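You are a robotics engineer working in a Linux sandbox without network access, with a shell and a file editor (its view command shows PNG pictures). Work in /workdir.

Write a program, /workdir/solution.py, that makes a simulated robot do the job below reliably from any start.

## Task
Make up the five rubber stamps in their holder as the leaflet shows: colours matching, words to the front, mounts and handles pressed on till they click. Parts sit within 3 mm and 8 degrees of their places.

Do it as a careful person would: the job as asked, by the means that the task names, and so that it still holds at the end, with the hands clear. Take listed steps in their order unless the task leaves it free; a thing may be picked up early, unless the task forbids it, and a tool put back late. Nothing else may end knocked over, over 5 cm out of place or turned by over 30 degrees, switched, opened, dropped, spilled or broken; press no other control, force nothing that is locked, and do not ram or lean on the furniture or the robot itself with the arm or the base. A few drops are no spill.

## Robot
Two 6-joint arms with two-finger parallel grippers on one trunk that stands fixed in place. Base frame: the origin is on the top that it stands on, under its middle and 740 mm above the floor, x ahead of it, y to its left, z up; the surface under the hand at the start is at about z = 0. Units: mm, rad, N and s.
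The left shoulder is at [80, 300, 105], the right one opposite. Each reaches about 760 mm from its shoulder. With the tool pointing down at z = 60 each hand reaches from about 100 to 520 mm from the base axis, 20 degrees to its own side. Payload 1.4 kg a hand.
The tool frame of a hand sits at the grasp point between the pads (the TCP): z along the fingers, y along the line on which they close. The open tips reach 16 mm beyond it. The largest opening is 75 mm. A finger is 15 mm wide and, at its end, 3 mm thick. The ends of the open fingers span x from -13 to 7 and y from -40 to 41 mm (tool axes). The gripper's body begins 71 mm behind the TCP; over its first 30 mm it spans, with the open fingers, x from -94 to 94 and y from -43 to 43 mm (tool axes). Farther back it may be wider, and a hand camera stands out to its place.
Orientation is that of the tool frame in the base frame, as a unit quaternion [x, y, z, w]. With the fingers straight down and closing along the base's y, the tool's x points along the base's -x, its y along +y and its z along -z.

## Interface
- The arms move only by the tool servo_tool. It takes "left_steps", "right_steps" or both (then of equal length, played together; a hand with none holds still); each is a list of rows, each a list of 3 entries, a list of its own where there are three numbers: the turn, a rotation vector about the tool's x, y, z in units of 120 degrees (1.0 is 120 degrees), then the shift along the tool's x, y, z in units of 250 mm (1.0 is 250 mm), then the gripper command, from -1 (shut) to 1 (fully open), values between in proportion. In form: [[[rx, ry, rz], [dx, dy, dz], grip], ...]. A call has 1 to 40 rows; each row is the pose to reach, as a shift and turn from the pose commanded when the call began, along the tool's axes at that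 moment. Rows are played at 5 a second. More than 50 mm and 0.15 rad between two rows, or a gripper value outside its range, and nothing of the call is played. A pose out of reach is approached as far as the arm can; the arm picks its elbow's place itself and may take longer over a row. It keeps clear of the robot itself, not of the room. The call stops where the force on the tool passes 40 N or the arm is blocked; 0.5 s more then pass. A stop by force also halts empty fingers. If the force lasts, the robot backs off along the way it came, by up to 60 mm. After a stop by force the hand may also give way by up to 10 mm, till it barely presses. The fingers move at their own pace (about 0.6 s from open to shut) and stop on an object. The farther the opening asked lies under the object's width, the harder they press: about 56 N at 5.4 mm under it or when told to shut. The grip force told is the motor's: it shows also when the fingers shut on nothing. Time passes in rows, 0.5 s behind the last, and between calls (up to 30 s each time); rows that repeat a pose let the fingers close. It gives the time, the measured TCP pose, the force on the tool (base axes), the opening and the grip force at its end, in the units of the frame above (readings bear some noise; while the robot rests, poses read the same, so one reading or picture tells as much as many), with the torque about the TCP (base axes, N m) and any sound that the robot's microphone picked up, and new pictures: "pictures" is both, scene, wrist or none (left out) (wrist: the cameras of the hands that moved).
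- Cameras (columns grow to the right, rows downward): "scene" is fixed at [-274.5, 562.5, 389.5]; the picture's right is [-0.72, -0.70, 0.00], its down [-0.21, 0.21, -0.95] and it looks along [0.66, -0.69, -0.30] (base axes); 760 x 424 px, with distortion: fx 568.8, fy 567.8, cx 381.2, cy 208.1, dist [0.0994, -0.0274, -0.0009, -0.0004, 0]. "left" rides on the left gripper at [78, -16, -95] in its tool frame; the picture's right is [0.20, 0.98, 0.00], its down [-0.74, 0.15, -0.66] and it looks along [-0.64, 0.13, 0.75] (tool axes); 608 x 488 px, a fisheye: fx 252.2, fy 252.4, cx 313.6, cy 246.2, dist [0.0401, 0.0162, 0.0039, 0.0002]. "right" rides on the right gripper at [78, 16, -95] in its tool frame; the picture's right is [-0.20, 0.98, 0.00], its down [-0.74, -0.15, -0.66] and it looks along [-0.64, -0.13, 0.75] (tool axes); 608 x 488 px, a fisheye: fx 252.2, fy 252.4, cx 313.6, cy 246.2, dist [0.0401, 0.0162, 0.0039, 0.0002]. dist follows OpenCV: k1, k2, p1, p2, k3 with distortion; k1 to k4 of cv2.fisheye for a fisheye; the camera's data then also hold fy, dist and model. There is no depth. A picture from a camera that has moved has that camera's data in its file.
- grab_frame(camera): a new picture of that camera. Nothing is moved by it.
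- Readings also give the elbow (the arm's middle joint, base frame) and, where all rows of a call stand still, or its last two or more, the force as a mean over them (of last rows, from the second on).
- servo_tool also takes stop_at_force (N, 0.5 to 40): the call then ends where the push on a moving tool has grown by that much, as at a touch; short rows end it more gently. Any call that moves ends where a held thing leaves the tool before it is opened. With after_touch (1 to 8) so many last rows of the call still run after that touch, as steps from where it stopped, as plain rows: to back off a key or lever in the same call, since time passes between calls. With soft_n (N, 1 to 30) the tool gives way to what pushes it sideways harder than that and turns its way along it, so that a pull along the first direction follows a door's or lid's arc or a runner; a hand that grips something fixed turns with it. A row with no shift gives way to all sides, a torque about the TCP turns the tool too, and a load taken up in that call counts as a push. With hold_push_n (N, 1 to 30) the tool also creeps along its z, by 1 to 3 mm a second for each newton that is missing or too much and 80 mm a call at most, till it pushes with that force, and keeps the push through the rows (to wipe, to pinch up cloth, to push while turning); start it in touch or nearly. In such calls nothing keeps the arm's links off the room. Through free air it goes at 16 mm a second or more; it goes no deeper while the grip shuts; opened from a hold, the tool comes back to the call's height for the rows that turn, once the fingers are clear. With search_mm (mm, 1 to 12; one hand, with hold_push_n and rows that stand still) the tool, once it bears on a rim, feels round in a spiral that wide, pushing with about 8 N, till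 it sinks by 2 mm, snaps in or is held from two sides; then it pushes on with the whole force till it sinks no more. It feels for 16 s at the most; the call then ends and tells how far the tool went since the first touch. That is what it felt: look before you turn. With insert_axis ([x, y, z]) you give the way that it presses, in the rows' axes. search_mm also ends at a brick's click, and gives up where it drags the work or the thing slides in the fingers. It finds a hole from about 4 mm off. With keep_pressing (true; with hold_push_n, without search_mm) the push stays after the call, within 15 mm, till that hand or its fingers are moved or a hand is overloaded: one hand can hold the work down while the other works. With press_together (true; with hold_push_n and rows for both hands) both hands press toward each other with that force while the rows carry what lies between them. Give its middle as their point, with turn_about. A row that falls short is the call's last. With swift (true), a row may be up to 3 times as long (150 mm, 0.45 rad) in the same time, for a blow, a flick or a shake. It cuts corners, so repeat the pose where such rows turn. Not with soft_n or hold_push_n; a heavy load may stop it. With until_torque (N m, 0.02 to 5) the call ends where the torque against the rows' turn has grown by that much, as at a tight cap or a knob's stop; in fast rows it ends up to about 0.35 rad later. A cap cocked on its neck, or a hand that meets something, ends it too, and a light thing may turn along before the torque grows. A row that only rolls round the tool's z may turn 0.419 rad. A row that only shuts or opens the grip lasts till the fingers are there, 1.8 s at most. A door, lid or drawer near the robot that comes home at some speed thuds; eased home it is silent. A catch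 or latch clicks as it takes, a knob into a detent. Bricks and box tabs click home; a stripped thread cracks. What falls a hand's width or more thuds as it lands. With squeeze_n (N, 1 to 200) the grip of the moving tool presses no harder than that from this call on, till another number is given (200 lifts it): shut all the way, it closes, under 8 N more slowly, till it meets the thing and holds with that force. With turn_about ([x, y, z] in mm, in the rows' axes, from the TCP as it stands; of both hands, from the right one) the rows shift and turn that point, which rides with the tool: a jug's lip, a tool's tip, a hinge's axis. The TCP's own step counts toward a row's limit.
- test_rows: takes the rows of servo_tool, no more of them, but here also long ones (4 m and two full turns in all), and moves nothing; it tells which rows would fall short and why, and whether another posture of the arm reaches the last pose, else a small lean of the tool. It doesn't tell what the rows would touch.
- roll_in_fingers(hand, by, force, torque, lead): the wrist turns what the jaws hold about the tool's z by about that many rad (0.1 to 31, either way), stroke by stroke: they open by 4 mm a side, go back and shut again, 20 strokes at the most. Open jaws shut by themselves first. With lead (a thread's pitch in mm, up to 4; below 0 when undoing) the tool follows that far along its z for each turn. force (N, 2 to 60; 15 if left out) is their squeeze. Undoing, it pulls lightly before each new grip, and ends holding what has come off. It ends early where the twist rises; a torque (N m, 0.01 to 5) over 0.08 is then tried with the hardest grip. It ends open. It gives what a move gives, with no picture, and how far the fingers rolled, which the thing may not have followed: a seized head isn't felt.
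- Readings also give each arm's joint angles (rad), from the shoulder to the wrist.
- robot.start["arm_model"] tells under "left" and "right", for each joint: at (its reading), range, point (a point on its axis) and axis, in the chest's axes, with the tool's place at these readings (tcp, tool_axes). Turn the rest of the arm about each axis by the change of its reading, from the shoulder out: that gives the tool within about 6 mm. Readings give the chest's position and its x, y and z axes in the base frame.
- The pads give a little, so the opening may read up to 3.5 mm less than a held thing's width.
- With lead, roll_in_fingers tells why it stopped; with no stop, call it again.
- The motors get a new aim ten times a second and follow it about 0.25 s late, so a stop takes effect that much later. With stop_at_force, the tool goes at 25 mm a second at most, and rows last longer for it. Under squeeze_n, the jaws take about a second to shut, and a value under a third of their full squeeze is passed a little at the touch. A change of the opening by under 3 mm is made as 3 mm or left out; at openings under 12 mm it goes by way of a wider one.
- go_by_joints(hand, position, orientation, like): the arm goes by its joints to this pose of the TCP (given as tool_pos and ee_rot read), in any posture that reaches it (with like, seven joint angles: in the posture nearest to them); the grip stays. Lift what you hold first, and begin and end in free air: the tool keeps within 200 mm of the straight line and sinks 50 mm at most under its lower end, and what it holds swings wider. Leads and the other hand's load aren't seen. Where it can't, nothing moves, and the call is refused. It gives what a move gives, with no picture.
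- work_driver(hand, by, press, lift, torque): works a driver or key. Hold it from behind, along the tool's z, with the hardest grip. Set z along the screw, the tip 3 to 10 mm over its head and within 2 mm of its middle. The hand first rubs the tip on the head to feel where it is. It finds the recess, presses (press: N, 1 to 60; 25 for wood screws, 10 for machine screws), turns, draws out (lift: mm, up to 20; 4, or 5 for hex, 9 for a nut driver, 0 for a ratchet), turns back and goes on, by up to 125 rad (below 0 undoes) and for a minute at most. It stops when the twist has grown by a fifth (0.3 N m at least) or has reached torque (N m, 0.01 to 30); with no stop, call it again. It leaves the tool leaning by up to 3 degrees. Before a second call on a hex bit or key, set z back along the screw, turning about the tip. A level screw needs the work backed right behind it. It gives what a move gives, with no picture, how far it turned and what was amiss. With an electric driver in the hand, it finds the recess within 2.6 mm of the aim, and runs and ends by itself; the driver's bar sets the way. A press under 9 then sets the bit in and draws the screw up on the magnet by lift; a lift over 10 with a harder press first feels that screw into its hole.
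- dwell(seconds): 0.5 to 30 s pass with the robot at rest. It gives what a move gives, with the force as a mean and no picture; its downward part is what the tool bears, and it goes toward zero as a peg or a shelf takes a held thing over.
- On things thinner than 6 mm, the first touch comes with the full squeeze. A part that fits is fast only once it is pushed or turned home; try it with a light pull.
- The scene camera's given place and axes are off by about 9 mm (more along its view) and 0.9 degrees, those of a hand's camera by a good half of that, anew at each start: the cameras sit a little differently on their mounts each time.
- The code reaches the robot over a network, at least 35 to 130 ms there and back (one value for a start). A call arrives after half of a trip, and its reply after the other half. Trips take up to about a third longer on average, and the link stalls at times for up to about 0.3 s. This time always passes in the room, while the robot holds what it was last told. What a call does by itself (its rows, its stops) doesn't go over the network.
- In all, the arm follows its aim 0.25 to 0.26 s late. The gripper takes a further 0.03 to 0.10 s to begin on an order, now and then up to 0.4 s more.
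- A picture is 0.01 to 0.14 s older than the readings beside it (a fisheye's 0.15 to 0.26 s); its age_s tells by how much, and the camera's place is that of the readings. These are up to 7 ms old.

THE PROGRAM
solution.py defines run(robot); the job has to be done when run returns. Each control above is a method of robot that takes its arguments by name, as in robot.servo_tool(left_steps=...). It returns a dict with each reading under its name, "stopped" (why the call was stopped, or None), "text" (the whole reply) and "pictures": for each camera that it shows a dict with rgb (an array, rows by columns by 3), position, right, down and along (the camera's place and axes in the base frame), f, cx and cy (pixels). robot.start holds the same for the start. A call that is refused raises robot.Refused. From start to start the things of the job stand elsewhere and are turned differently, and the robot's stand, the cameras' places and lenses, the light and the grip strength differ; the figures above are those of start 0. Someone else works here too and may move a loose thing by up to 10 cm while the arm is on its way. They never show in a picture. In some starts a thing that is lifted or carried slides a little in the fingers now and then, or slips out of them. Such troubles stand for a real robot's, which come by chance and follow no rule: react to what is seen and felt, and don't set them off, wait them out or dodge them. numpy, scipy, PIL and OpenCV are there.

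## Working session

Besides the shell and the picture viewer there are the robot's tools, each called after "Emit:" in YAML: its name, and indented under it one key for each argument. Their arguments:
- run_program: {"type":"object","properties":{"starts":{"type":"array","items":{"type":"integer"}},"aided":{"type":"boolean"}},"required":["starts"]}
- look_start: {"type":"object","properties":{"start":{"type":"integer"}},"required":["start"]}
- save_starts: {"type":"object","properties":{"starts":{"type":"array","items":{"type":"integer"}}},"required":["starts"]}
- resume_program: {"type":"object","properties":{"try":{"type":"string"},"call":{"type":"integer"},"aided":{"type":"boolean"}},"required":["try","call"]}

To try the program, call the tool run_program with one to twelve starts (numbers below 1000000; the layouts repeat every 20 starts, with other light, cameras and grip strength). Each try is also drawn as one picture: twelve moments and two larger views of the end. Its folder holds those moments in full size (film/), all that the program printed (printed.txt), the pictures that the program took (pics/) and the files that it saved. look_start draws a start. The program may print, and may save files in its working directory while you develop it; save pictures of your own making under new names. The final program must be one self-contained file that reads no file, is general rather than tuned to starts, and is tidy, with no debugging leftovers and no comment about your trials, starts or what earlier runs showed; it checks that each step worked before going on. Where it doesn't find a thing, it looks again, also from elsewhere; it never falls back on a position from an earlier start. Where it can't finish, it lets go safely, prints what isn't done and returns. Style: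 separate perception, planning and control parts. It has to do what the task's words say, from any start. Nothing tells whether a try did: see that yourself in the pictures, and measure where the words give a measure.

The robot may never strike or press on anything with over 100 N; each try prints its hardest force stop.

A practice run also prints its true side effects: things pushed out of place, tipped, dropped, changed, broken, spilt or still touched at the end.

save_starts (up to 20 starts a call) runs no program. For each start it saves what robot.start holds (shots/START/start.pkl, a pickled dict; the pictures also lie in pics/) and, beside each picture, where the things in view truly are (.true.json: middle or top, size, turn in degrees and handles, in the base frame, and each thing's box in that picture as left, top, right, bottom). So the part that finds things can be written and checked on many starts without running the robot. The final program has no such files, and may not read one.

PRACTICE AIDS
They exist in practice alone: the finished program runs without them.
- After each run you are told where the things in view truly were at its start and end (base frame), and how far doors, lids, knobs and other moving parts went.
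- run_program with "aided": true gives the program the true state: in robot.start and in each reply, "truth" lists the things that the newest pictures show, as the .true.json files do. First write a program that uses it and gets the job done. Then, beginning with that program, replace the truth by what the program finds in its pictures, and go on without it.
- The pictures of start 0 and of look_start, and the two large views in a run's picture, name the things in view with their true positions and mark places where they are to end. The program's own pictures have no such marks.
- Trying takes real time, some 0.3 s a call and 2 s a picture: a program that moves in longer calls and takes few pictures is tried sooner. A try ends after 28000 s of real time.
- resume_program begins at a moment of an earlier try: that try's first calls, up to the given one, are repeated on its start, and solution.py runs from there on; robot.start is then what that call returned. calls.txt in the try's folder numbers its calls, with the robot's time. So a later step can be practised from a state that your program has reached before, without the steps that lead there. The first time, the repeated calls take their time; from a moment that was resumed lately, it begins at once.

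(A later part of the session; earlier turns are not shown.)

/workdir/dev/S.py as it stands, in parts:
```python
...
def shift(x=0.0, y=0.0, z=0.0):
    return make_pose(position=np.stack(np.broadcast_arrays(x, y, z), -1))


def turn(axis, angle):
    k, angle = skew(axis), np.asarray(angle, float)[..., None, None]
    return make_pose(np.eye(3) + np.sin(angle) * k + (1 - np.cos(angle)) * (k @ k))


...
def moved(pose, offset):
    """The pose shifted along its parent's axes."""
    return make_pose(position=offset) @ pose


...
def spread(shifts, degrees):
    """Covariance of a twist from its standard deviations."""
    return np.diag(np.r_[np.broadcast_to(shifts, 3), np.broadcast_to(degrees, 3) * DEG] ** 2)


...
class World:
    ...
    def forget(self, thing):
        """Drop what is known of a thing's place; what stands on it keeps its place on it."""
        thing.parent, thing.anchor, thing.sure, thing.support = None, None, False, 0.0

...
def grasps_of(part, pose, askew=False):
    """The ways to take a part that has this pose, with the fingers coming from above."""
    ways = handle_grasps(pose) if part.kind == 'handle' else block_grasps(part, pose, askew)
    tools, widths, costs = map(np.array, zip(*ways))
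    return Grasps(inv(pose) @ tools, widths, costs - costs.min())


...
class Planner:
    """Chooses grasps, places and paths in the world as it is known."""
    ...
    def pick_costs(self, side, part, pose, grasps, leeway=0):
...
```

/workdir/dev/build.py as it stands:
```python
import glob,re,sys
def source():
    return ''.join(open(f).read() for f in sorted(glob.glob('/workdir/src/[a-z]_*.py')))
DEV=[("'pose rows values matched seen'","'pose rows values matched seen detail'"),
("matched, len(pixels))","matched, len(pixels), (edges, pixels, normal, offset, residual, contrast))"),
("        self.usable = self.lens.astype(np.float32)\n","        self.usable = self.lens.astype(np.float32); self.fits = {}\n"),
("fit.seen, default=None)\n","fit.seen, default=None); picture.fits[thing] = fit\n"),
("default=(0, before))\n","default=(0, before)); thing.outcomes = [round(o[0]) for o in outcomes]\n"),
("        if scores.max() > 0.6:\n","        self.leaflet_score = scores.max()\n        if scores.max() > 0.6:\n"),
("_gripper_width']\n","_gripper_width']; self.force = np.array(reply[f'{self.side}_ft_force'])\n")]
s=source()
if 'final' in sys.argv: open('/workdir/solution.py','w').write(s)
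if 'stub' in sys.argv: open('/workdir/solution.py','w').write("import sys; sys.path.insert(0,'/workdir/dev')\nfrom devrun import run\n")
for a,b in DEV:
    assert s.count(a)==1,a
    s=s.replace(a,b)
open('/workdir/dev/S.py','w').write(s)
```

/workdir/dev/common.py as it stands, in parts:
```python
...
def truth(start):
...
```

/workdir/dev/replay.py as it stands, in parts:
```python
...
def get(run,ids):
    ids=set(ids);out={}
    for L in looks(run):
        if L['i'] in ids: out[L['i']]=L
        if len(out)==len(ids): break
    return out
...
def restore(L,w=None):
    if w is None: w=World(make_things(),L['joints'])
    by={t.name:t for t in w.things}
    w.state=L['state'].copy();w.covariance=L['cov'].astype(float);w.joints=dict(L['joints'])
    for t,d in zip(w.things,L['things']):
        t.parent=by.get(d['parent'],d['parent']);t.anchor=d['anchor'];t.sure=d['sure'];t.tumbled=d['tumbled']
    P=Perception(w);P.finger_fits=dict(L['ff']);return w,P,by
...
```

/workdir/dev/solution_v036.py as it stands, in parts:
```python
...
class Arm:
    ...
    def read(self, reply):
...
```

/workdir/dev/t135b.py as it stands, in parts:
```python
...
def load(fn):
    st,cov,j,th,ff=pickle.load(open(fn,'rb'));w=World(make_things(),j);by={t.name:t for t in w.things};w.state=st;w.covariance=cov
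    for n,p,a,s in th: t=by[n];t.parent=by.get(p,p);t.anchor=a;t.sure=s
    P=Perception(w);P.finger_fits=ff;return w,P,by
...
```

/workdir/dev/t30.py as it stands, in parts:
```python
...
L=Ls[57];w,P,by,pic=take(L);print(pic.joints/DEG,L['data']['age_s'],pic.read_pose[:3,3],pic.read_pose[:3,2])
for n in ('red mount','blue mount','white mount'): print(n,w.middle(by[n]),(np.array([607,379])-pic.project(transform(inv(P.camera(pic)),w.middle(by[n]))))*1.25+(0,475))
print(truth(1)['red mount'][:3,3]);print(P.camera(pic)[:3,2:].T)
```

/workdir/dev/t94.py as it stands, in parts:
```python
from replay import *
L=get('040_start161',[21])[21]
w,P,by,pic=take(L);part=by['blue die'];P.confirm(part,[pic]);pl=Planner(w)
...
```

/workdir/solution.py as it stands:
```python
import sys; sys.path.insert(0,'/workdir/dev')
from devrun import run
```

```bash
cd /workdir/runs; for s in 161 181 201; do echo "--- $s"; awk '/^== red die/{exit} NR>2{print}' 042_start$s/log.txt | grep -v "^      [0-9]" | cut -c1-170 | head -42; done
```

```text
--- 161
== blue die call 66 t 0 real 462
  look 18 l view<look_closely H:51/58 db:44/44 R:39/40 dy:36/36 dw:29/29 hr:29/30
  located blue die [ 71.9 163.3   5.5] tilt 0 head 164 False [133, 130, 126, 133]
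  look 19 r pick db:36/56 R:39/41 L:11/15 dy:41/47 hr:46/54
  look 20 l view<look_closely H:71/79 db:40/42 R:40/40 dy:35/36 dw:29/29 hr:27/29
  located blue die [ 71.8 163.5   5.5] tilt 0 head 164 False [-8]
  look 21 r pick db:49/56 R:39/42 L:11/15 dy:46/49 hr:47/54
  grip right [ 69. 152.  25.] lean 14 w 56.0 hold [ 0.  11.8 25.2] room 0.66
  down 5.7>5.6 3.8>3.7 3.7>3.6 3.6>3.5
  look 22 r grip db:49/56 R:31/34 L:11/13 dy:52/56 dw:24/26 hr:32/38
  !! SETBACK blue die the fingers did not get round it
== blue die call 105 t 182 real 496
  look 23 l view<look_closely H:57/64 db:43/44 R:34/37 dy:36/36 dw:29/29 hr:32/34
  located blue die [ 72.1 163.7   5.5] tilt 0 head 164 False [-8]
  look 24 l pick db:41/42 R:48/50 dy:44/44 hr:18/19
  grip left [ 91. 158.  22.] lean 0 w 26.0 hold [-19.6   0.   22.3] room 0.55
  down 3.4>3.3 1.1>1.0 0.3>0.3
  look 25 l grip db:43/48 R:26/26 dy:28/28 dw:19/19
  gripped 25.0 inhand [ -2.3  -4.6  -0.1   0.1   0.1 -14.1]
  look 26 l check_hold<check_hold db:16/37 H:178/179 R:67/78 dy:47/48 hr:40/43 hy:35/38
    before  after  inhand [  4.6  -7.5  -0.3   2.    7.7 -18.1] w 24.6
  let_go None [128.4 166.7   3.1] clicks 0
== blue die call 139 t 239 real 524
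  look 27 l pick H:18/29 db:35/42 L:25/26 dg:20/24 dy:23/24 dw:38/38
  grip left [129. 161.  23.] lean 10 w 56.0 hold [ 0.   6.5 23.3] room 0.46
  down 4.0>4.0 1.5>1.4 0.9>0.8 -0.1>-0.1
  look 28 l grip db:54/56 L:15/19 dg:20/24 dy:24/25 dw:37/38
  gripped 55.0 inhand [-0.1  1.   1.   0.1  0.  -0. ]
  look 29 l check_hold<check_hold db:27/30 H:125/125 R:75/79 dr:21/24 hb:54/56 hr:56/56 hg:52/54 hw:26/26
    before [-1.3  2.9 45.1 -0.1 -0.2 -0.3] after [-1.6  4.1 42.6  0.2  0.2 -0.5] inhand [-0.   1.   1.2  0.   0.1 -0.1] w 55.0
  look 30 l check_hold<check_hold db:30/30 H:119/129 R:66/73 dr:23/24 hb:50/54 hr:19/19 hg:18/23 hw:19/19
    before [-0.2 -0.5  8.1  0.2  0.1  0.3] after [-1.  -0.5  7.   0.4 -0.  -0. ] inhand [-0.1  1.   1.3  0.  -0.1 -0.2] w 55.0
  seated [ 0.7  0.7  0.6 -0.2 -0.2  0.1]
  let_go holder [189.7 -35.1  16.7] clicks 0
  look 31 l finish_part H:134/135 db:37/42 R:70/75 dr:21/24 dg:8/14 hb:54/56 hr:56/56 hg:51/53
  check True [ 0.1  0.1  0.  -0.1  0.   0.1]
--- 181
== blue die call 64 t 0 real 473
  look 18 l view<look_closely H:52/57 db:41/41 R:41/48 dy:36/36 dw:28/29 hr:33/34
  located blue die [ 69.6 163.4   5.5] tilt 0 head 164 False [130, 138, 137, 137]
  look 19 r pick db:56/56 R:35/36 L:6/12 dy:52/53 dw:21/25 hr:39/43
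  grip right [ 66. 152.  24.] lean 14 w 56.0 hold [ 0.  11.8 23.6] room 0.67
  down 2.8>2.7 1.5>1.5 1.5>1.4 1.4>1.3
  look 20 r grip db:53/56 R:27/28 dy:54/58 dw:33/35 hr:22/25
  gripped 54.7 inhand [ 0.  -0.1 -0.5 -0.   0.   0. ]
  look 21 r check_hold<check_hold db:39/40 H:126/147 R:28/28 dr:40/42 hg:28/29
    before  after  inhand [-0.  -0.3 -0.3 -0.2 -0.  -0. ] w 54.7
   call 94 servo_tool stopped in row 3 (right hand): the held thing left the tool; the commanded pose is now the measured one []
  !! SETBACK blue die it slipped out of the fingers
== blue die call 98 t 166 real 501
  look 22 r view<look_closely H:170/208 db:42/42 R:78/78 L:10/11 dr:43/49
  look 23 l view<look_closely H:126/127 db:52/56 R:27/27 dr:31/31 hg:44/44
  located blue die [ 212.7 -221.6    5.5] tilt 1 head 30 True [130, 138, 137, 137]
  look 24 r pick H:161/185 db:42/42 R:69/71 dr:40/40 hb:51/52 hg:41/41 hw:43/50
  grip right [ 213. -221.   23.] lean 0 w 56.0 hold [-0.1  0.2 22.3] room 0.53
  down 4.6>4.6 0.4>0.4
  look 25 r grip db:56/56 H:100/118 R:63/63 dr:44/44 hb:47/48 hg:15/15 hw:27/32
  gripped 54.9 inhand [ 0.   1.1 -0.4  0.5  0.  -0. ]
   call 122 servo_tool stopped in row 3 (right hand): the held thing left the tool; the commanded pose is now the measured one []
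  !! SETBACK blue die it slipped out of the fingers
== blue die call 126 t 225 real 531
  look 26 r view<look_closely H:172/210 db:39/42 R:79/80 L:12/16 dr:43/44
  look 27 l view<look_closely H:116/124 db:42/42 R:25/25 dr:21/21 hg:50/50
  located blue die [ 214.5 -220.7    5.8] tilt 2 head 29 True [130, 138, 137, 137]
  look 28 r pick H:160/187 db:41/42 R:68/68 dr:35/35 hb:51/52 hg:47/47 hw:44/50
  grip right [ 214. -220.   23.] lean 0 w 56.0 hold [-0.  -0.5 22.3] room 0.53
  down 3.4>3.4 0.3>0.3
  look 29 r grip db:55/56 H:97/118 R:61/61 dr:41/41 hb:47/48 hg:16/16 hw:24/28
  gripped 54.9 inhand [ 0.  -0.1  0.5  0.1 -0.  -0.1]
  look 30 r check_hold<check_hold db:38/42 H:189/214 R:74/74 dr:42/42 dg:17/17 dy:30/35 hb:38/38 hr:55/58 hy:30/36
    before [ 2.3  0.5 42.4  0.4 -0.   0. ] after [ 3.8  0.5 42.2  0.6 -0.3 -0.3] inhand [ 0.2 -0.   0.4  0.5 -0.  -0.3] w 54.9
  look 31 r check_hold<check_hold db:41/42 H:170/211 R:75/75 dr:43/43 dg:14/17 dy:28/28 hb:23/23 hr:32/32 hy:10/13
    before [ 0.1  0.5  7.4 -0.2 -0.   0.2] after [ 0.6  0.3  7.3 -0.2 -0.2  0.2] inhand [ 0.2 -0.1  0.5  0.7 -0.1 -0.2] w 54.9
  seated [-0.7  0.  -0.  -0.3  0.4  0.2]
  let_go holder [188.  -33.7  15.7] clicks 0
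  look 32 r finish_part H:202/223 db:39/42 R:79/79 dr:42/42 dg:16/17 dy:17/17 hb:20/20 hr:55/58 hy:44/49
  check True [ 0.1 -0.2 -0.1  0.1  0.   0.3]
--- 201
== blue die call 63 t 0 real 468
  look 18 l view<look_closely H:56/62 db:40/42 R:34/37 dy:36/36 dw:29/29 hr:32/32
  located blue die [ 70.6 162.6   5.5] tilt 0 head 164 False [119, 119, 115, 117]
  look 19 r pick db:47/56 R:37/37 L:9/14 dy:45/49 dw:24/29 hr:48/54
  grip right [ 67. 152.  24.] lean 14 w 56.0 hold [ 0.  11.8 23.6] room 0.67
  down 3.4>3.3 3.3>3.2 3.3>3.2 3.2>3.1
  look 20 r grip db:54/56 R:29/31 L:8/12 dg:15/18 dy:54/58 dw:34/37 hr:27/32
  !! SETBACK blue die the fingers did not get round it
== blue die call 91 t 152 real 490
  look 21 l view<look_closely H:74/80 db:41/42 R:31/36 dy:36/36 dw:29/29 hr:36/36
  located blue die [ 70.7 163.1   5.5] tilt 0 head 164 False [119, 119, 115, 117]
  look 22 r pick db:55/56 R:38/39 L:7/14 dy:46/49 dw:25/26 hr:47/54
  grip right [ 67. 152.  24.] lean 14 w 56.0 hold [ 0.  11.8 23.6] room 0.67
   call 111 servo_tool None ["right hand out of reach, approached as far as the arm can: row 4 (row 4: the arm would meet the robot's body; "]
  down 4.6>4.6
  look 23 r grip db:54/56 R:26/29 L:7/12 dy:55/58 dw:36/40 hr:25/30
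  !! SETBACK blue die the arm does not get there
== blue die call 115 t 199 real 509
  look 24 l pick db:40/40 dy:27/27
  grip left [ 94. 154.  22.] lean 30 w 26.0 hold [-24.8   1.7  22. ] room 0.28
  down 3.1>3.0 1.2>1.2 0.2>0.1
  look 25 l grip db:40/40
  gripped 24.8 inhand [ -0.3  -5.3  -0.2   0.8  -0.  -13.8]
  look 26 l check_hold<check_hold db:30/30 R:29/29 L:12/12 dg:18/31 dy:56/59 dw:17/18 hr:27/33
    before  after  inhand [  3.7  -7.6   1.    1.4  -0.3 -18.4] w 24.8
  let_go None [157.6 167.6   0.9] clicks 0
== blue die call 145 t 253 real 533
  look 27 r pick db:40/42 R:31/31 dy:17/18 dw:13/14 hr:22/23
  grip right [159. 167.  23.] lean 10 w 56.0 hold [ 0.   1.9 23.3] room 0.23
  down 3.5>3.5 1.7>1.6 -0.3>-0.3
  look 28 r grip db:38/46 R:17/17
  gripped 54.9 inhand [-0.   0.7  0.7 -0.3  0.1  0. ]
  look 29 r check_hold<check_hold db:28/28 H:167/168 R:72/74 dr:50/56 dg:14/16 dy:17/18 hb:44/48 hr:55/56 hy:13/13
    before [-1.   5.6 39.8  0.1  0.7 -0.3] after [-1.8  6.8 39.2  0.3  0.8 -0.6] inhand [ 0.1 -0.1  0.3 -0.2  0.  -0.1] w 54.9
  look 30 r check_hold<check_hold db:27/28 H:171/185 R:73/73 dr:43/43 hb:20/20 hr:24/25
    before [ 0.7  0.1  8.3  0.2 -0.2  0.2] after [ 1.4  1.8  7.8  0.3 -0.1  0. ] inhand [ 0.1 -0.1  0.3 -0.2  0.1 -0.1] w 54.9
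  seated [ 0.1 -0.9 -0.2 -0.1  0.1 -0.3]
  let_go holder [187.  -35.9  15.8] clicks 0
  look 31 r finish_part H:173/177 db:37/46 R:72/72 dr:53/56 dg:12/16 hr:56/56 hy:35/35
  check True [ 0.7 -0.3 -0.  -0.   0.1 -0.1]
```

```bash
cd /workdir; export OMP_NUM_THREADS=1; python dev/build.py final; cp solution.py dev/solution_v043.py; wc solution.py; awk 'length>130{print FILENAME": "FNR": "length}' solution.py; python -m pyflakes solution.py 2>&1 | head; python - <<'E'
import ast,re
s=open('/workdir/solution.py').read();t=ast.parse(s)
names=[n.name for n in ast.walk(t) if isinstance(n,(ast.FunctionDef,ast.ClassDef))]
names+=[x.id for n in t.body if isinstance(n,ast.Assign) for tg in n.targets for x in ast.walk(tg) if isinstance(x,ast.Name)]
names+=[(a.asname or a.name).split('.')[0] for n in t.body if isinstance(n,(ast.Import,ast.ImportFrom)) for a in n.names]
print('used once:',[n for n in set(names) if len(re.findall(r'\b'+re.escape(n)+r'\b',s))<2])
print([l for l in s.split('\n') if re.search(r'open\(|pickle|truth|\.json|/workdir|TODO|debug|trial|print\(',l)])
E
head -30 solution.py; diff dev/solution_v036.py solution.py | grep -c '^[<>]'
```

```text
  2665  16822 141568 solution.py
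python3.13: No module named pyflakes
used once: []
["                print(f'{part.name}: {setback}')", "        print('Not done: ' + ', '.join(part.name for part in missing) if missing else 'All five stamps are made up.')"]
"""Make up five rubber stamps in their holder: all dies, then all mounts, then all handles.

Perception  fits models of the things to the wrist pictures; one Kalman filter keeps the poses
            of the things together with the errors of both arms and their cameras.
Planning    chooses grasps, places to set a part down on the way, and clear paths.
Control     moves the arms, picks parts up, seats them and checks every step.

Lengths are in mm, angles in rad, forces in N. A pose is a 4 x 4 matrix, a twist is a shift
followed by a rotation vector. The x axis of a part runs along its word, its front is -y.
"""
import re
from collections import Counter, defaultdict, deque, namedtuple
from contextlib import suppress
from copy import copy
from functools import lru_cache, partial
from itertools import cycle, permutations, product

import cv2
import numpy as np
from scipy.sparse.csgraph import dijkstra
from scipy.spatial import Delaunay
from scipy.spatial.distance import cdist
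from scipy.spatial.transform import Rotation

# ======================================================================================
# Geometry
# ======================================================================================

DEG = np.pi / 180
X, Y, Z = np.eye(3)
70
```

Emit:
run_program:
  starts: [260,261,262,263,264,265,266,267]

```text
start 260: the program ran to its end; ended at 1346 s after 810 calls; force stops 0; side effects: none; picture: runs/043_start260/film.png
truly, at the start (base frame, mm): stamp holder middle [271.0, -198.0, 10.0], turned -79.0 degrees; blue stamp die middle [309.0, 81.0, 8.0], turned -158.0 degrees; red stamp die middle [294.0, 266.0, 8.0], turned -77.0 degrees; green stamp die middle [417.0, 156.0, 8.0], turned 70.0 degrees; yellow stamp die middle [530.0, 87.0, 8.0], turned 134.0 degrees; white stamp die middle [166.0, 36.0, 8.0], turned 140.0 degrees; received stamp mount middle [480.0, -498.0, 9.0], turned -151.0 degrees; blue stamp handle middle [434.0, -303.0, 35.0], turned -98.0 degrees; urgent stamp mount middle [452.0, -612.0, 9.0], turned -113.0 degrees; red stamp handle middle [458.0, -19.0, 11.0], turned 113.0 degrees; copy stamp mount middle [334.0, -483.0, 9.0], turned 118.0 degrees; green stamp handle middle [425.0, -364.0, 35.0], turned -98.0 degrees; paid stamp mount middle [396.0, -439.0, 9.0], turned -102.0 degrees; yellow stamp handle middle [450.0, -180.0, 35.0], turned -98.0 degrees; void stamp mount middle [216.0, -471.0, 9.0], turned -68.0 degrees; white stamp handle middle [442.0, -241.0, 35.0], turned -98.0 degrees
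truly, at the end (base frame, mm): stamp holder middle [271.0, -198.0, 10.0], turned -79.0 degrees; blue stamp die middle [248.0, -74.0, 24.0], turned -79.0 degrees; red stamp die middle [261.0, -147.0, 24.0], turned -79.0 degrees; green stamp die middle [274.0, -215.0, 24.0], turned -79.0 degrees; yellow stamp die middle [286.0, -277.0, 24.0], turned -79.0 degrees; white stamp die middle [297.0, -334.0, 24.0], turned -79.0 degrees; received stamp mount middle [248.0, -74.0, 35.0], turned -79.0 degrees; blue stamp handle middle [248.0, -74.0, 63.0], turned -94.0 degrees; urgent stamp mount middle [261.0, -147.0, 35.0], turned -79.0 degrees; red stamp handle middle [261.0, -147.0, 63.0], turned 68.0 degrees; copy stamp mount middle [274.0, -215.0, 35.0], turned -79.0 degrees; green stamp handle middle [274.0, -215.0, 63.0], turned 11.0 degrees; paid stamp mount middle [286.0, -277.0, 35.0], turned -79.0 degrees; yellow stamp handle middle [286.0, -277.0, 63.0], turned -93.0 degrees; void stamp mount middle [297.0, -334.0, 35.0], turned -79.0 degrees; white stamp handle middle [297.0, -334.0, 63.0], turned -93.0 degrees
red handle: it does not go in
All five stamps are made up.

start 261: the program ran to its end; ended at 1797 s after 1033 calls; force stops 0; side effects: none; picture: runs/043_start261/film.png
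truly, at the start (base frame, mm): stamp holder middle [278.0, -125.0, 10.0], turned -44.0 degrees; blue stamp die middle [71.0, 161.0, 8.0], turned 164.0 degrees; red stamp die middle [153.0, -158.0, 8.0], turned 45.0 degrees; green stamp die middle [360.0, 64.0, 8.0], turned 122.0 degrees; yellow stamp die middle [185.0, 75.0, 8.0], turned 139.0 degrees; white stamp die middle [291.0, 213.0, 8.0], turned 5.0 degrees; received stamp mount middle [587.0, -197.0, 9.0], turned -53.0 degrees; blue stamp handle middle [406.0, -77.0, 35.0], turned -46.0 degrees; urgent stamp mount middle [657.0, -321.0, 9.0], turned -63.0 degrees; red stamp handle middle [277.0, 57.0, 35.0], turned -46.0 degrees; copy stamp mount middle [479.0, -391.0, 9.0], turned -16.0 degrees; green stamp handle middle [449.0, -121.0, 35.0], turned -46.0 degrees; paid stamp mount middle [475.0, -253.0, 9.0], turned -111.0 degrees; yellow stamp handle middle [320.0, 12.0, 35.0], turned -46.0 degrees; void stamp mount middle [532.0, -500.0, 9.0], turned -29.0 degrees; white stamp handle middle [363.0, -32.0, 35.0], turned -46.0 degrees
truly, at the end (base frame, mm): stamp holder middle [278.0, -125.0, 10.0], turned -44.0 degrees; blue stamp die middle [186.0, -37.0, 24.0], turned -44.0 degrees; red stamp die middle [240.0, -88.0, 24.0], turned -44.0 degrees; green stamp die middle [288.0, -136.0, 24.0], turned -44.0 degrees; yellow stamp die middle [335.0, -179.0, 24.0], turned -44.0 degrees; white stamp die middle [377.0, -220.0, 24.0], turned -44.0 degrees; received stamp mount middle [186.0, -37.0, 35.0], turned -44.0 degrees; blue stamp handle middle [186.0, -37.0, 63.0], turned 166.0 degrees; urgent stamp mount middle [740.0, -285.0, 9.0], turned -48.0 degrees; red stamp handle middle [277.0, 57.0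, 35.0], turned -46.0 degrees; copy stamp mount middle [288.0, -136.0, 35.0], turned -45.0 degrees; green stamp handle middle [288.0, -136.0, 63.0], turned 165.0 degrees; paid stamp mount middle [335.0, -179.0, 35.0], turned -44.0 degrees; yellow stamp handle middle [335.0, -179.0, 63.0], turned -89.0 degrees; void stamp mount middle [377.0, -220.0, 35.0], turned -44.0 degrees; white stamp handle middle [377.0, -220.0, 63.0], turned 106.0 degrees
red mount: it has moved
red mount: no hand can take it
red mount: no hand can take it
red mount: no hand can take it
yellow mount: it does not go in
red mount: no hand can take it
red mount: no hand can take it
red mount: no hand can take it
red mount: no hand can take it
red mount: no hand can take it
red mount: no hand can take it
red mount: no hand can take it
red mount: no hand can take it
red mount: no hand can take it
red mount: no hand can take it
red mount: no hand can take it
red mount: no hand can take it
Not done: red mount, red handle

start 262: the program ran to its end; ended at 1242 s after 749 calls; force stops 0; side effects: none; picture: runs/043_start262/film.png
truly, at the start (base frame, mm): stamp holder middle [304.0, -193.0, 10.0], turned -39.0 degrees; blue stamp die middle [225.0, 124.0, 8.0], turned -110.0 degrees; red stamp die middle [136.0, 116.0, 8.0], turned 122.0 degrees; green stamp die middle [228.0, 17.0, 8.0], turned 54.0 degrees; yellow stamp die middle [251.0, 239.0, 8.0], turned -32.0 degrees; white stamp die middle [365.0, 38.0, 8.0], turned -87.0 degrees; received stamp mount middle [581.0, -193.0, 9.0], turned -45.0 degrees; blue stamp handle middle [414.0, -145.0, 35.0], turned -50.0 degrees; urgent stamp mount middle [595.0, -303.0, 9.0], turned 46.0 degrees; red stamp handle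 middle [294.0, -3.0, 35.0], turned -50.0 degrees; copy stamp mount middle [413.0, -413.0, 9.0], turned -62.0 degrees; green stamp handle middle [454.0, -193.0, 35.0], turned -50.0 degrees; paid stamp mount middle [538.0, -268.0, 9.0], turned -55.0 degrees; yellow stamp handle middle [334.0, -51.0, 35.0], turned -50.0 degrees; void stamp mount middle [543.0, -448.0, 9.0], turned -46.0 degrees; white stamp handle middle [374.0, -98.0, 35.0], turned -50.0 degrees
truly, at the end (base frame, mm): stamp holder middle [304.0, -193.0, 10.0], turned -39.0 degrees; blue stamp die middle [206.0, -113.0, 24.0], turned -39.0 degrees; red stamp die middle [263.0, -160.0, 24.0], turned -39.0 degrees; green stamp die middle [317.0, -202.0, 24.0], turned -39.0 degrees; yellow stamp die middle [366.0, -243.0, 24.0], turned -39.0 degrees; white stamp die middle [411.0, -279.0, 24.0], turned -39.0 degrees; received stamp mount middle [206.0, -113.0, 35.0], turned -38.0 degrees; blue stamp handle middle [206.0, -113.0, 63.0], turned -158.0 degrees; urgent stamp mount middle [263.0, -160.0, 35.0], turned -38.0 degrees; red stamp handle middle [263.0, -160.0, 63.0], turned -24.0 degrees; copy stamp mount middle [317.0, -202.0, 35.0], turned -39.0 degrees; green stamp handle middle [317.0, -202.0, 63.0], turned 126.0 degrees; paid stamp mount middle [366.0, -243.0, 35.0], turned -39.0 degrees; yellow stamp handle middle [366.0, -243.0, 63.0], turned -99.0 degrees; void stamp mount middle [411.0, -279.0, 35.0], turned -39.0 degrees; white stamp handle middle [411.0, -279.0, 63.0], turned 126.0 degrees
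All five stamps are made up.

start 263: the program ran to its end; ended at 1140 s after 689 calls; force stops 0; side effects: none; picture: runs/043_start263/film.png
truly, at the start (base frame, mm): stamp holder middle [235.0, -164.0, 10.0], turned -77.0 degrees; blue stamp die middle [507.0, 81.0, 8.0], turned 173.0 degrees; red stamp die middle [232.0, 251.0, 8.0], turned -5.0 degrees; green stamp die middle [378.0, 234.0, 8.0], turned -113.0 degrees; yellow stamp die middle [337.0, 90.0, 8.0], turned 121.0 degrees; white stamp die middle [426.0, -8.0, 8.0], turned -52.0 degrees; received stamp mount middle [413.0, -449.0, 9.0], turned -127.0 degrees; blue stamp handle middle [402.0, -287.0, 35.0], turned -87.0 degrees; urgent stamp mount middle [340.0, -574.0, 9.0], turned -169.0 degrees; red stamp handle middle [392.0, -101.0, 35.0], turned -87.0 degrees; copy stamp mount middle [180.0, -437.0, 9.0], turned 156.0 degrees; green stamp handle middle [406.0, -349.0, 35.0], turned -87.0 degrees; paid stamp mount middle [255.0, -471.0, 9.0], turned -105.0 degrees; yellow stamp handle middle [395.0, -163.0, 35.0], turned -87.0 degrees; void stamp mount middle [320.0, -475.0, 9.0], turned -63.0 degrees; white stamp handle middle [399.0, -225.0, 35.0], turned -87.0 degrees
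truly, at the end (base frame, mm): stamp holder middle [235.0, -164.0, 10.0], turned -77.0 degrees; blue stamp die middle [206.0, -40.0, 24.0], turned -77.0 degrees; red stamp die middle [224.0, -113.0, 24.0], turned -77.0 degrees; green stamp die middle [239.0, -179.0, 24.0], turned -77.0 degrees; yellow stamp die middle [252.0, -241.0, 24.0], turned -77.0 degrees; white stamp die middle [266.0, -299.0, 24.0], turned -77.0 degrees; received stamp mount middle [206.0, -40.0, 35.0], turned -77.0 degrees; blue stamp handle middle [206.0, -40.0, 63.0], turned 13.0 degrees; urgent stamp mount middle [224.0, -113.0, 35.0], turned -77.0 degrees; red stamp handle middle [224.0, -113.0, 63.0], turned -18.0 degrees; copy stamp mount middle [239.0, -179.0, 35.0], turned -77.0 degrees; green stamp handle middle [239.0, -179.0, 63.0], turned 27.0 degrees; paid stamp mount middle [252.0, -241.0, 35.0], turned -77.0 degrees; yellow stamp handle middle [252.0, -241.0, 63.0], turned -1.0 degrees; void stamp mount middle [266.0, -299.0, 35.0], turned -77.0 degrees; white stamp handle middle [266.0, -299.0, 63.0], turned -91.0 degrees
All five stamps are made up.

start 264: the program ran to its end; ended at 1249 s after 754 calls; force stops 0; side effects: none; picture: runs/043_start264/film.png
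truly, at the start (base frame, mm): stamp holder middle [334.0, -194.0, 10.0], turned -92.0 degrees; blue stamp die middle [502.0, 78.0, 8.0], turned 72.0 degrees; red stamp die middle [236.0, -108.0, 8.0], turned -4.0 degrees; green stamp die middle [440.0, 12.0, 8.0], turned -116.0 degrees; yellow stamp die middle [434.0, 161.0, 8.0], turned -108.0 degrees; white stamp die middle [246.0, 124.0, 8.0], turned -121.0 degrees; received stamp mount middle [505.0, -510.0, 9.0], turned -93.0 degrees; blue stamp handle middle [424.0, -325.0, 35.0], turned -89.0 degrees; urgent stamp mount middle [412.0, -629.0, 9.0], turned -100.0 degrees; red stamp handle middle [419.0, -139.0, 35.0], turned -89.0 degrees; copy stamp mount middle [274.0, -499.0, 9.0], turned -153.0 degrees; green stamp handle middle [425.0, -387.0, 35.0], turned -89.0 degrees; paid stamp mount middle [366.0, -512.0, 9.0], turned -78.0 degrees; yellow stamp handle middle [421.0, -201.0, 35.0], turned -89.0 degrees; void stamp mount middle [314.0, -600.0, 9.0], turned -179.0 degrees; white stamp handle middle [422.0, -263.0, 35.0], turned -89.0 degrees
truly, at the end (base frame, mm): stamp holder middle [334.0, -194.0, 10.0], turned -92.0 degrees; blue stamp die middle [339.0, -66.0, 24.0], turned -92.0 degrees; red stamp die middle [336.0, -141.0, 24.0], turned -92.0 degrees; green stamp die middle [333.0, -209.0, 24.0], turned -92.0 degrees; yellow stamp die middle [331.0, -272.0, 24.0], turned -92.0 degrees; white stamp die middle [328.0, -331.0, 24.0], turned -92.0 degrees; received stamp mount middle [339.0, -66.0, 35.0], turned -92.0 degrees; blue stamp handle middle [339.0, -66.0, 63.0], turned -122.0 degrees; urgent stamp mount middle [336.0, -141.0, 35.0], turned -92.0 degrees; red stamp handle middle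 [336.0, -141.0, 63.0], turned -62.0 degrees; copy stamp mount middle [333.0, -209.0, 35.0], turned -93.0 degrees; green stamp handle middle [333.0, -209.0, 63.0], turned -63.0 degrees; paid stamp mount middle [331.0, -272.0, 35.0], turned -92.0 degrees; yellow stamp handle middle [331.0, -272.0, 63.0], turned -77.0 degrees; void stamp mount middle [328.0, -331.0, 35.0], turned -92.0 degrees; white stamp handle middle [328.0, -331.0, 63.0], turned -77.0 degrees
All five stamps are made up.

start 265: the program ran to its end; ended at 1304 s after 796 calls; force stops 0; side effects: none; picture: runs/043_start265/film.png
truly, at the start (base frame, mm): stamp holder middle [299.0, -179.0, 10.0], turned -84.0 degrees; blue stamp die middle [467.0, 45.0, 8.0], turned -153.0 degrees; red stamp die middle [554.0, 227.0, 8.0], turned -15.0 degrees; green stamp die middle [535.0, 152.0, 8.0], turned 116.0 degrees; yellow stamp die middle [449.0, 313.0, 8.0], turned 131.0 degrees; white stamp die middle [178.0, 32.0, 8.0], turned 162.0 degrees; received stamp mount middle [401.0, -462.0, 9.0], turned -105.0 degrees; blue stamp handle middle [438.0, -228.0, 35.0], turned -89.0 degrees; urgent stamp mount middle [479.0, -462.0, 9.0], turned -103.0 degrees; red stamp handle middle [435.0, -42.0, 35.0], turned -89.0 degrees; copy stamp mount middle [178.0, -376.0, 9.0], turned -170.0 degrees; green stamp handle middle [440.0, -290.0, 35.0], turned -89.0 degrees; paid stamp mount middle [434.0, -372.0, 9.0], turned -74.0 degrees; yellow stamp handle middle [436.0, -104.0, 35.0], turned -89.0 degrees; void stamp mount middle [313.0, -515.0, 9.0], turned -69.0 degrees; white stamp handle middle [437.0, -166.0, 35.0], turned -89.0 degrees
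truly, at the end (base frame, mm): stamp holder middle [299.0, -179.0, 10.0], turned -84.0 degrees; blue stamp die middle [285.0, -53.0, 24.0], turned -84.0 degrees; red stamp die middle [294.0, -128.0, 24.0], turned -84.0 degrees; green stamp die middle [300.0, -195.0, 24.0], turned -84.0 degrees; yellow stamp die middle [306.0, -258.0, 24.0], turned -84.0 degrees; white stamp die middle [312.0, -316.0, 24.0], turned -84.0 degrees; urgent stamp mount middle [294.0, -128.0, 35.0], turned -84.0 degrees; red stamp handle middle [294.0, -128.0, 63.0], turned 126.0 degrees; copy stamp mount middle [300.0, -195.0, 35.0], turned -85.0 degrees; green stamp handle middle [300.0, -195.0, 63.0], turned 5.0 degrees; paid stamp mount middle [306.0, -258.0, 35.0], turned -85.0 degrees; yellow stamp handle middle [306.0, -258.0, 63.0], turned -100.0 degrees; void stamp mount middle [312.0, -316.0, 35.0], turned -84.0 degrees; white stamp handle middle [312.0, -316.0, 63.0], turned -69.0 degrees; handle block middle [436.0, -166.0, 8.0], turned -89.0 degrees
green die: the fingers did not close on it as they should
All five stamps are made up.

start 266: the program ran to its end; ended at 1177 s after 727 calls; force stops 0; side effects: none; picture: runs/043_start266/film.png
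truly, at the start (base frame, mm): stamp holder middle [311.0, -226.0, 10.0], turned -83.0 degrees; blue stamp die middle [492.0, 164.0, 8.0], turned -65.0 degrees; red stamp die middle [194.0, -143.0, 8.0], turned 4.0 degrees; green stamp die middle [302.0, 85.0, 8.0], turned -109.0 degrees; yellow stamp die middle [231.0, 75.0, 8.0], turned 87.0 degrees; white stamp die middle [374.0, 24.0, 8.0], turned 77.0 degrees; blue stamp handle middle [415.0, -286.0, 35.0], turned -89.0 degrees; urgent stamp mount middle [405.0, -581.0, 9.0], turned -65.0 degrees; red stamp handle middle [413.0, -100.0, 35.0], turned -89.0 degrees; copy stamp mount middle [212.0, -506.0, 9.0], turned -49.0 degrees; green stamp handle middle [415.0, -348.0, 35.0], turned -89.0 degrees; paid stamp mount middle [461.0, -490.0, 9.0], turned -105.0 degrees; yellow stamp handle middle [413.0, -162.0, 35.0], turned -89.0 degrees; void stamp mount middle [193.0, -597.0, 9.0], turned 128.0 degrees; white stamp handle middle [414.0, -224.0, 35.0], turned -89.0 degrees; handle block middle [414.0, -224.0, 8.0], turned -89.0 degrees
truly, at the end (base frame, mm): stamp holder middle [311.0, -226.0, 10.0], turned -83.0 degrees; blue stamp die middle [297.0, -100.0, 24.0], turned -83.0 degrees; red stamp die middle [306.0, -174.0, 24.0], turned -83.0 degrees; green stamp die middle [314.0, -243.0, 24.0], turned -83.0 degrees; yellow stamp die middle [321.0, -305.0, 24.0], turned -83.0 degrees; white stamp die middle [328.0, -363.0, 24.0], turned -83.0 degrees; received stamp mount middle [297.0, -100.0, 35.0], turned -83.0 degrees; blue stamp handle middle [297.0, -100.0, 63.0], turned -128.0 degrees; urgent stamp mount middle [306.0, -174.0, 35.0], turned -83.0 degrees; red stamp handle middle [306.0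, -174.0, 63.0], turned 97.0 degrees; copy stamp mount middle [314.0, -243.0, 35.0], turned -83.0 degrees; green stamp handle middle [314.0, -243.0, 63.0], turned 157.0 degrees; paid stamp mount middle [321.0, -305.0, 35.0], turned -83.0 degrees; yellow stamp handle middle [321.0, -305.0, 63.0], turned 127.0 degrees; void stamp mount middle [328.0, -363.0, 35.0], turned -83.0 degrees; white stamp handle middle [328.0, -363.0, 63.0], turned 82.0 degrees
white die: it has moved
All five stamps are made up.

start 267: the program ran to its end; ended at 1215 s after 743 calls; force stops 0; side effects: none; picture: runs/043_start267/film.png
truly, at the start (base frame, mm): stamp holder middle [286.0, -249.0, 10.0], turned -95.0 degrees; blue stamp die middle [185.0, -91.0, 8.0], turned 41.0 degrees; red stamp die middle [404.0, 32.0, 8.0], turned -14.0 degrees; green stamp die middle [516.0, 142.0, 8.0], turned -132.0 degrees; yellow stamp die middle [497.0, 4.0, 8.0], turned -93.0 degrees; white stamp die middle [325.0, 221.0, 8.0], turned 72.0 degrees; received stamp mount middle [422.0, -554.0, 9.0], turned -82.0 degrees; blue stamp handle middle [451.0, -260.0, 35.0], turned -83.0 degrees; urgent stamp mount middle [297.0, -663.0, 9.0], turned -124.0 degrees; red stamp handle middle [428.0, -75.0, 35.0], turned -83.0 degrees; copy stamp mount middle [337.0, -478.0, 9.0], turned -87.0 degrees; green stamp handle middle [402.0, -404.0, 11.0], turned -9.0 degrees; paid stamp mount middle [464.0, -462.0, 9.0], turned -95.0 degrees; yellow stamp handle middle [436.0, -137.0, 35.0], turned -83.0 degrees; void stamp mount middle [204.0, -527.0, 9.0], turned -51.0 degrees; white stamp handle middle [444.0, -198.0, 35.0], turned -83.0 degrees
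truly, at the end (base frame, mm): stamp holder middle [286.0, -249.0, 10.0], turned -95.0 degrees; blue stamp die middle [297.0, -122.0, 24.0], turned -95.0 degrees; red stamp die middle [291.0, -196.0, 24.0], turned -95.0 degrees; green stamp die middle [286.0, -264.0, 24.0], turned -95.0 degrees; yellow stamp die middle [280.0, -327.0, 24.0], turned -95.0 degrees; white stamp die middle [275.0, -385.0, 24.0], turned -95.0 degrees; received stamp mount middle [297.0, -122.0, 35.0], turned -96.0 degrees; blue stamp handle middle [297.0, -122.0, 63.0], turned 24.0 degrees; urgent stamp mount middle [291.0, -196.0, 35.0], turned -95.0 degrees; red stamp handle middle [291.0, -196.0, 63.0], turned -95.0 degrees; copy stamp mount middle [286.0, -264.0, 35.0], turned -96.0 degrees; green stamp handle middle [286.0, -264.0, 63.0], turned -120.0 degrees; paid stamp mount middle [280.0, -327.0, 35.0], turned -95.0 degrees; yellow stamp handle middle [280.0, -327.0, 63.0], turned -80.0 degrees; void stamp mount middle [275.0, -385.0, 35.0], turned -95.0 degrees; white stamp handle middle [275.0, -385.0, 63.0], turned -110.0 degrees
All five stamps are made up.
```

```bash
cd /workdir
cd dev; export OMP_NUM_THREADS=1; cat > t98.py <<'E'
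from replay import *
rng=np.random.default_rng(0);R=[]
for s in range(20):
    for n,M in truth(s).items():
        if n.endswith(('die','mount')):
            a=rng.uniform(0,6.283,500);d=rng.uniform(40,100,500);p=M[:2,3]+np.c_[np.cos(a),np.sin(a)]*d[:,None]
            R.append((n.split()[1],min(norm(M[:2,3]-b[:2]) for b in ARM_BASE.values()),np.min([norm(p-b[:2],axis=1) for b in ARM_BASE.values()],0)))
for k in ('die','mount'):
    r=np.concatenate([x[2] for x in R if x[0]==k]);print(k,np.sort([round(x[1]) for x in R if x[0]==k])[-8:],[(t,round(100*(r>t).mean(),2)) for t in (600,620,640,660,680,700)])
L=get('040_start161',[60])[60];w,P,by=restore(L)
for t in w.things: w.forget(t)
pl=Planner(w)
for name in ('red mount','white mount','blue die'):
    part=by[name];print(name)
    for h in range(0,180,22):
        out=[]
        for askew in (False,True):
            last=0
            for r in range(560,740,10):
                pose=shift(60+r,-300,0)@turn(Z,h*DEG);w.put(part,None,pose,spread(1,1))
                if np.isfinite(pl.pick_costs('right',part,pose,grasps_of(part,pose,askew)).min()): last=r
            out.append(last)
        print('  ',h,out,end='')
    w.forget(part);print()
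E
python t98.py; grep -l "has moved\|not where it was" ../runs/0[34]*/printed.txt | wc -l; ls -d ../runs/0[34]* | wc -l; ls ../runs/043_start261/pics | wc -l
```

```text
die [495 498 498 499 516 521 528 544] [(600, np.float64(0.24)), (620, np.float64(0.05)), (640, np.float64(0.0)), (660, np.float64(0.0)), (680, np.float64(0.0)), (700, np.float64(0.0))]
mount [537 541 567 576 592 597 630 643] [(600, np.float64(4.16)), (620, np.float64(2.65)), (640, np.float64(1.72)), (660, np.float64(1.09)), (680, np.float64(0.63)), (700, np.float64(0.29))]
red mount
   0 [690, 690]   22 [690, 690]   44 [670, 670]   66 [680, 680]   88 [680, 680]   110 [680, 680]   132 [660, 660]   154 [680, 680]   176 [690, 690]
white mount
   0 [680, 680]   22 [680, 680]   44 [660, 660]   66 [680, 680]   88 [680, 680]   110 [680, 680]   132 [660, 660]   154 [680, 680]   176 [680, 680]
blue die
   0 [690, 690]   22 [690, 690]   44 [670, 670]   66 [680, 680]   88 [680, 680]   110 [680, 680]   132 [660, 660]   154 [690, 690]   176 [690, 690]
9
98
372
```

View /workdir/runs/043_start261/film.png

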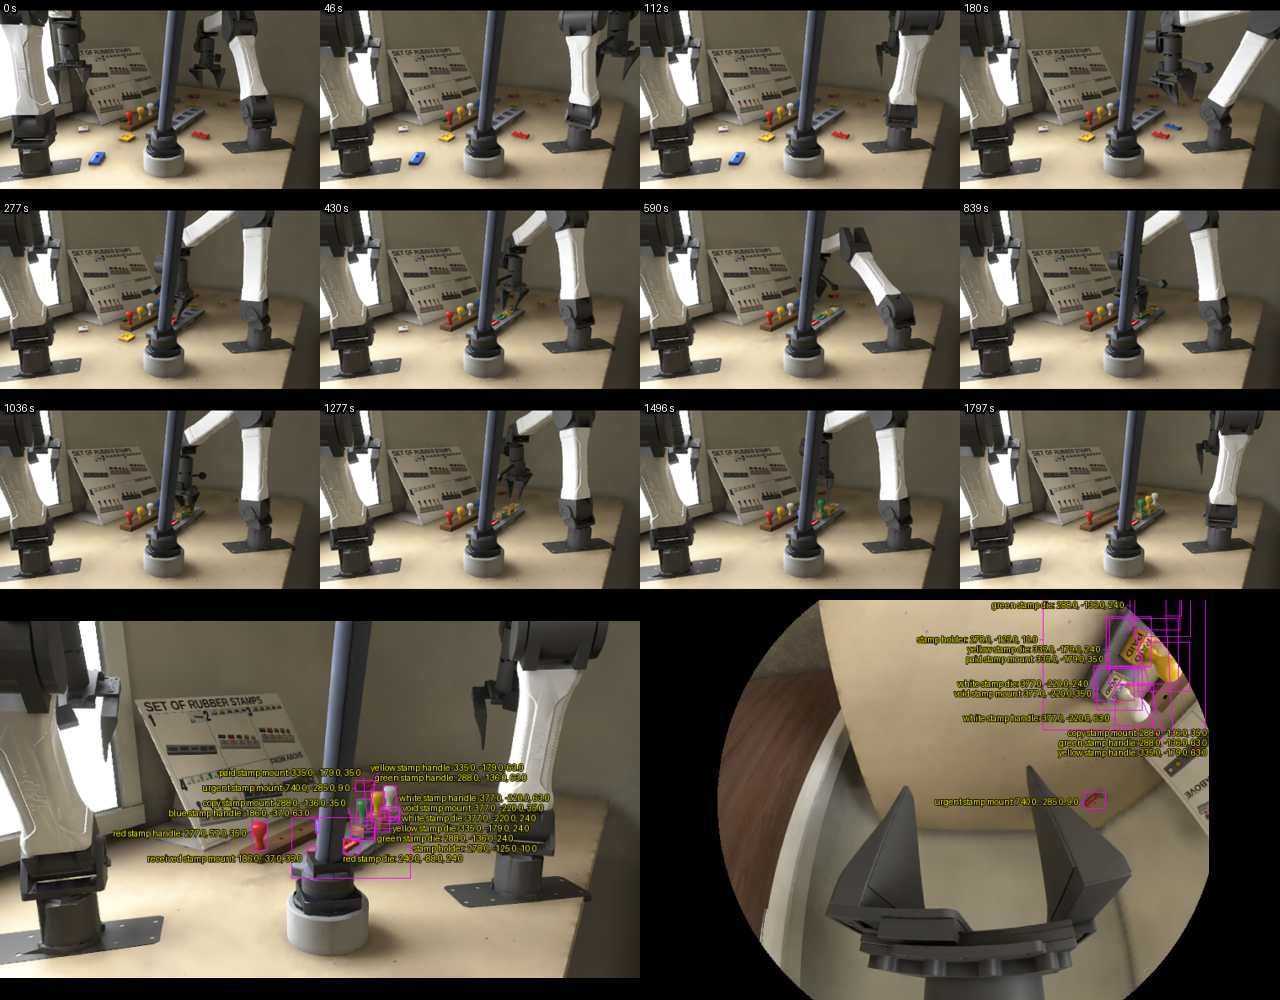

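```bash
cd /workdir/runs/043_start261; python - <<'E'
import glob,json,os
t={int(l.split()[0]):l.split()[1] for l in open('calls.txt') if l[0].isdigit()}
fs=sorted(glob.glob('pics/*.json'),key=lambda f:int(os.path.basename(f).split('_')[0]))
g=[int(l.split()[0]) for l in open('calls.txt') if 'grab_frame' in l]
fs=[f for f in fs if not os.path.basename(f).startswith('000')]
for f,c in zip(fs,g):
    d=json.load(open(f))
    if d['position'][0]>400 and c<520: print(f,c,t[c],[round(x) for x in d['position']])
E
grep -n "def confirm" -A42 ../../src/f_perception.py; grep -n "def take" -A28 ../../src/f_perception.py; sed -n 1,25p ../../src/f_perception.py
```

```text
pics/380_right.json 337 565.0 [453, -212, 129]
pics/384_right.json 341 569.8 [473, -247, 122]
pics/389_right.json 346 576.0 [483, -242, 90]
pics/427_right.json 382 633.4 [505, -310, 102]
pics/431_right.json 386 639.5 [523, -367, 88]
pics/435_right.json 390 644.8 [534, -359, 65]
pics/445_right.json 399 655.4 [502, -314, 100]
pics/449_right.json 403 661.8 [494, -109, 184]
pics/505_right.json 457 756.8 [441, -284, 180]
pics/508_right.json 460 763.0 [434, -339, 168]
pics/512_right.json 464 770.8 [432, -464, 154]
pics/516_right.json 468 776.2 [432, -458, 134]
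185:    def confirm(self, thing, pictures):
186-        """Make sure of a loose thing in close pictures, searching round its last place if need be."""
187-        picture, around = pictures[-1], self.world.middle(thing)
188-        seen = self.follow_all(picture, [self.holder] if thing is self.holder else [self.holder, thing])
189-        if thing.sure and seen[thing] > 0 and self.lettering(picture, thing) > -0.2:
190-            return True
191-        if thing.parent is self.rack:
192-            if seen[thing] <= 0 and self.find(self.rack, [picture], self.world.middle(self.rack), 140):
193-                seen[thing] = self.follow(picture, thing)
194-            thing.sure = seen[thing] > 0
195-        else:
196-            thing.sure = False
197-        if not (thing.sure or thing.tumbled):
198-            thing.sure = self.find(thing, [picture], around, 160) > 0 and self.bears_out(picture, thing)
199-        if not thing.sure and thing in self.parts and len(pictures) > 1:
200-            before = self.world.save()
201-            self.find_fallen(thing, pictures[-3:], around)
202-            self.find(thing, pictures[-3:], around, 160, any_way_up=True)
203-            if sum(self.bears_out(picture, thing) for picture in pictures[-3:]) < 2:
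204-                self.world.restore(before)
205-            else:
206-                thing.sure, thing.tumbled = True, True
207-        return thing.sure
208-
209-    def bears_out(self, picture, thing):
210-        """Whether a close picture shows a thing's edges, and not another part's colour in place of its own."""
211-        agreement = self.colours_agree(picture, thing)
212-        rivals = (self.colours_agree(picture, thing, repainted=colour) for colour in COLOURS[:4])
213-        if thing in self.parts and agreement < max(rivals) - 0.25:
214-            return False
215-        return self.follow(picture, thing, DIM_SHARE if agreement > 0.3 else MATCH_SHARE) > 0
216-
217-    def doubt(self, thing):
218-        """Forget where a thing is, and also whatever it may have been mixed up with."""
219-        for other in self.parts:
220-            if not other.sure and (other.colour == thing.colour or other.kind == thing.kind == 'mount'):
221-                self.world.forget(other)
222-        self.world.forget(thing)
223-        if thing.kind == 'handle':
224-            self.rack.sure = False
225-
226-    def colours_agree(self, picture, thing, pose=None, repainted=None):
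227-        """How well the picture has a thing's colours where it should be, from -1 to 1. A mount's label counts double."""
40:    def take(self, side, data, opening):
41-        """Make a picture ready; the first ones of a camera also show how it sits on its hand."""
42-        picture = Picture(data)
43-        picture.side, picture.joints = side, inverse(side, picture.read_pose @ inv(camera_mount(side)))
44-        self.world.set_joints(side, picture.joints)
45-        if self.finger_fits[side] < 10 and opening > 70:
46-            self.finger_fits[side] += self.fit_fingers(picture, finger_shape(opening))
47-        picture.mask_fingers(self.world.mount(side), opening)
48-        picture.relate_to_table(self.camera(picture), Boxes(self.world.boxes()))
49-        return picture
50-
51-    def camera(self, picture):
52-        self.world.set_joints(picture.side, picture.joints)
53-        return self.world.camera_frame(picture.side).pose
54-
55-    def predictor(self, picture, of):
56-        self.world.set_joints(picture.side, picture.joints)
57-        return lambda: self.world.frame(of).seen_from(self.world.camera_frame(picture.side))
58-
59-    def blockers(self, picture, thing):
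60-        to_camera = inv(self.camera(picture))
61-        return Boxes([(to_camera @ pose, half) for pose, half in self.world.boxes([thing])])
62-
63-    def fit_fingers(self, picture, shape):
64-        predict = self.predictor(picture, picture.side)
65-        frame = predict()
66-        pose, covariance = frame.pose, self.world.uncertainty(frame)
67-        if not self.finger_fits[picture.side]:
68-            pose = search_pose(picture, shape, pose, 1.5 * covariance, NO_BOXES, picture.usable, 2000)
# ======================================================================================
# Perception: finding and following the things
# ======================================================================================

Sighting = namedtuple('Sighting', 'picture pose score')
NO_BOXES = Boxes([])
# The share of a thing's edges that has to be found; in deep shadow fewer of them show.
MATCH_SHARE, DIM_SHARE = 0.6, 0.45
# With less support than this from a look over the table, a find may be a mistake.
FIRM_SUPPORT = 40.0
# Nothing is looked for far behind the robot or on the foot of its post.
TABLE_REAR, POST_RADIUS = -220.0, 58.0
# Where bare table is expected round a thing that lies on it.
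SURROUNDINGS = (turn(Z, np.arange(0, 360, 15) * DEG)[:, None, :3, 0] * np.c_[[40, 60, 80]]).reshape(-1, 3)
# How a thing may have moved on the table, and between the fingers.
NUDGE = spread((0.4, 0.4, 0), (0, 0, 0.15))
SHOVE = spread((5, 5, 0), (0, 0, 2))
GRIP_PLAY = spread((0.4, 1.5, 0.4), (1.5, 0.5, 2.0))
CREEP = spread(0.07, 0.15)
SLIDE = spread((3.5, 0.7, 3.5), (1.5, 7, 1.5))
POCKET_SHIFT = spread((0.6, 0.6, 0), (0, 0, 0.6))
TUMBLE = spread(3.5, 7)


def make_things():
```

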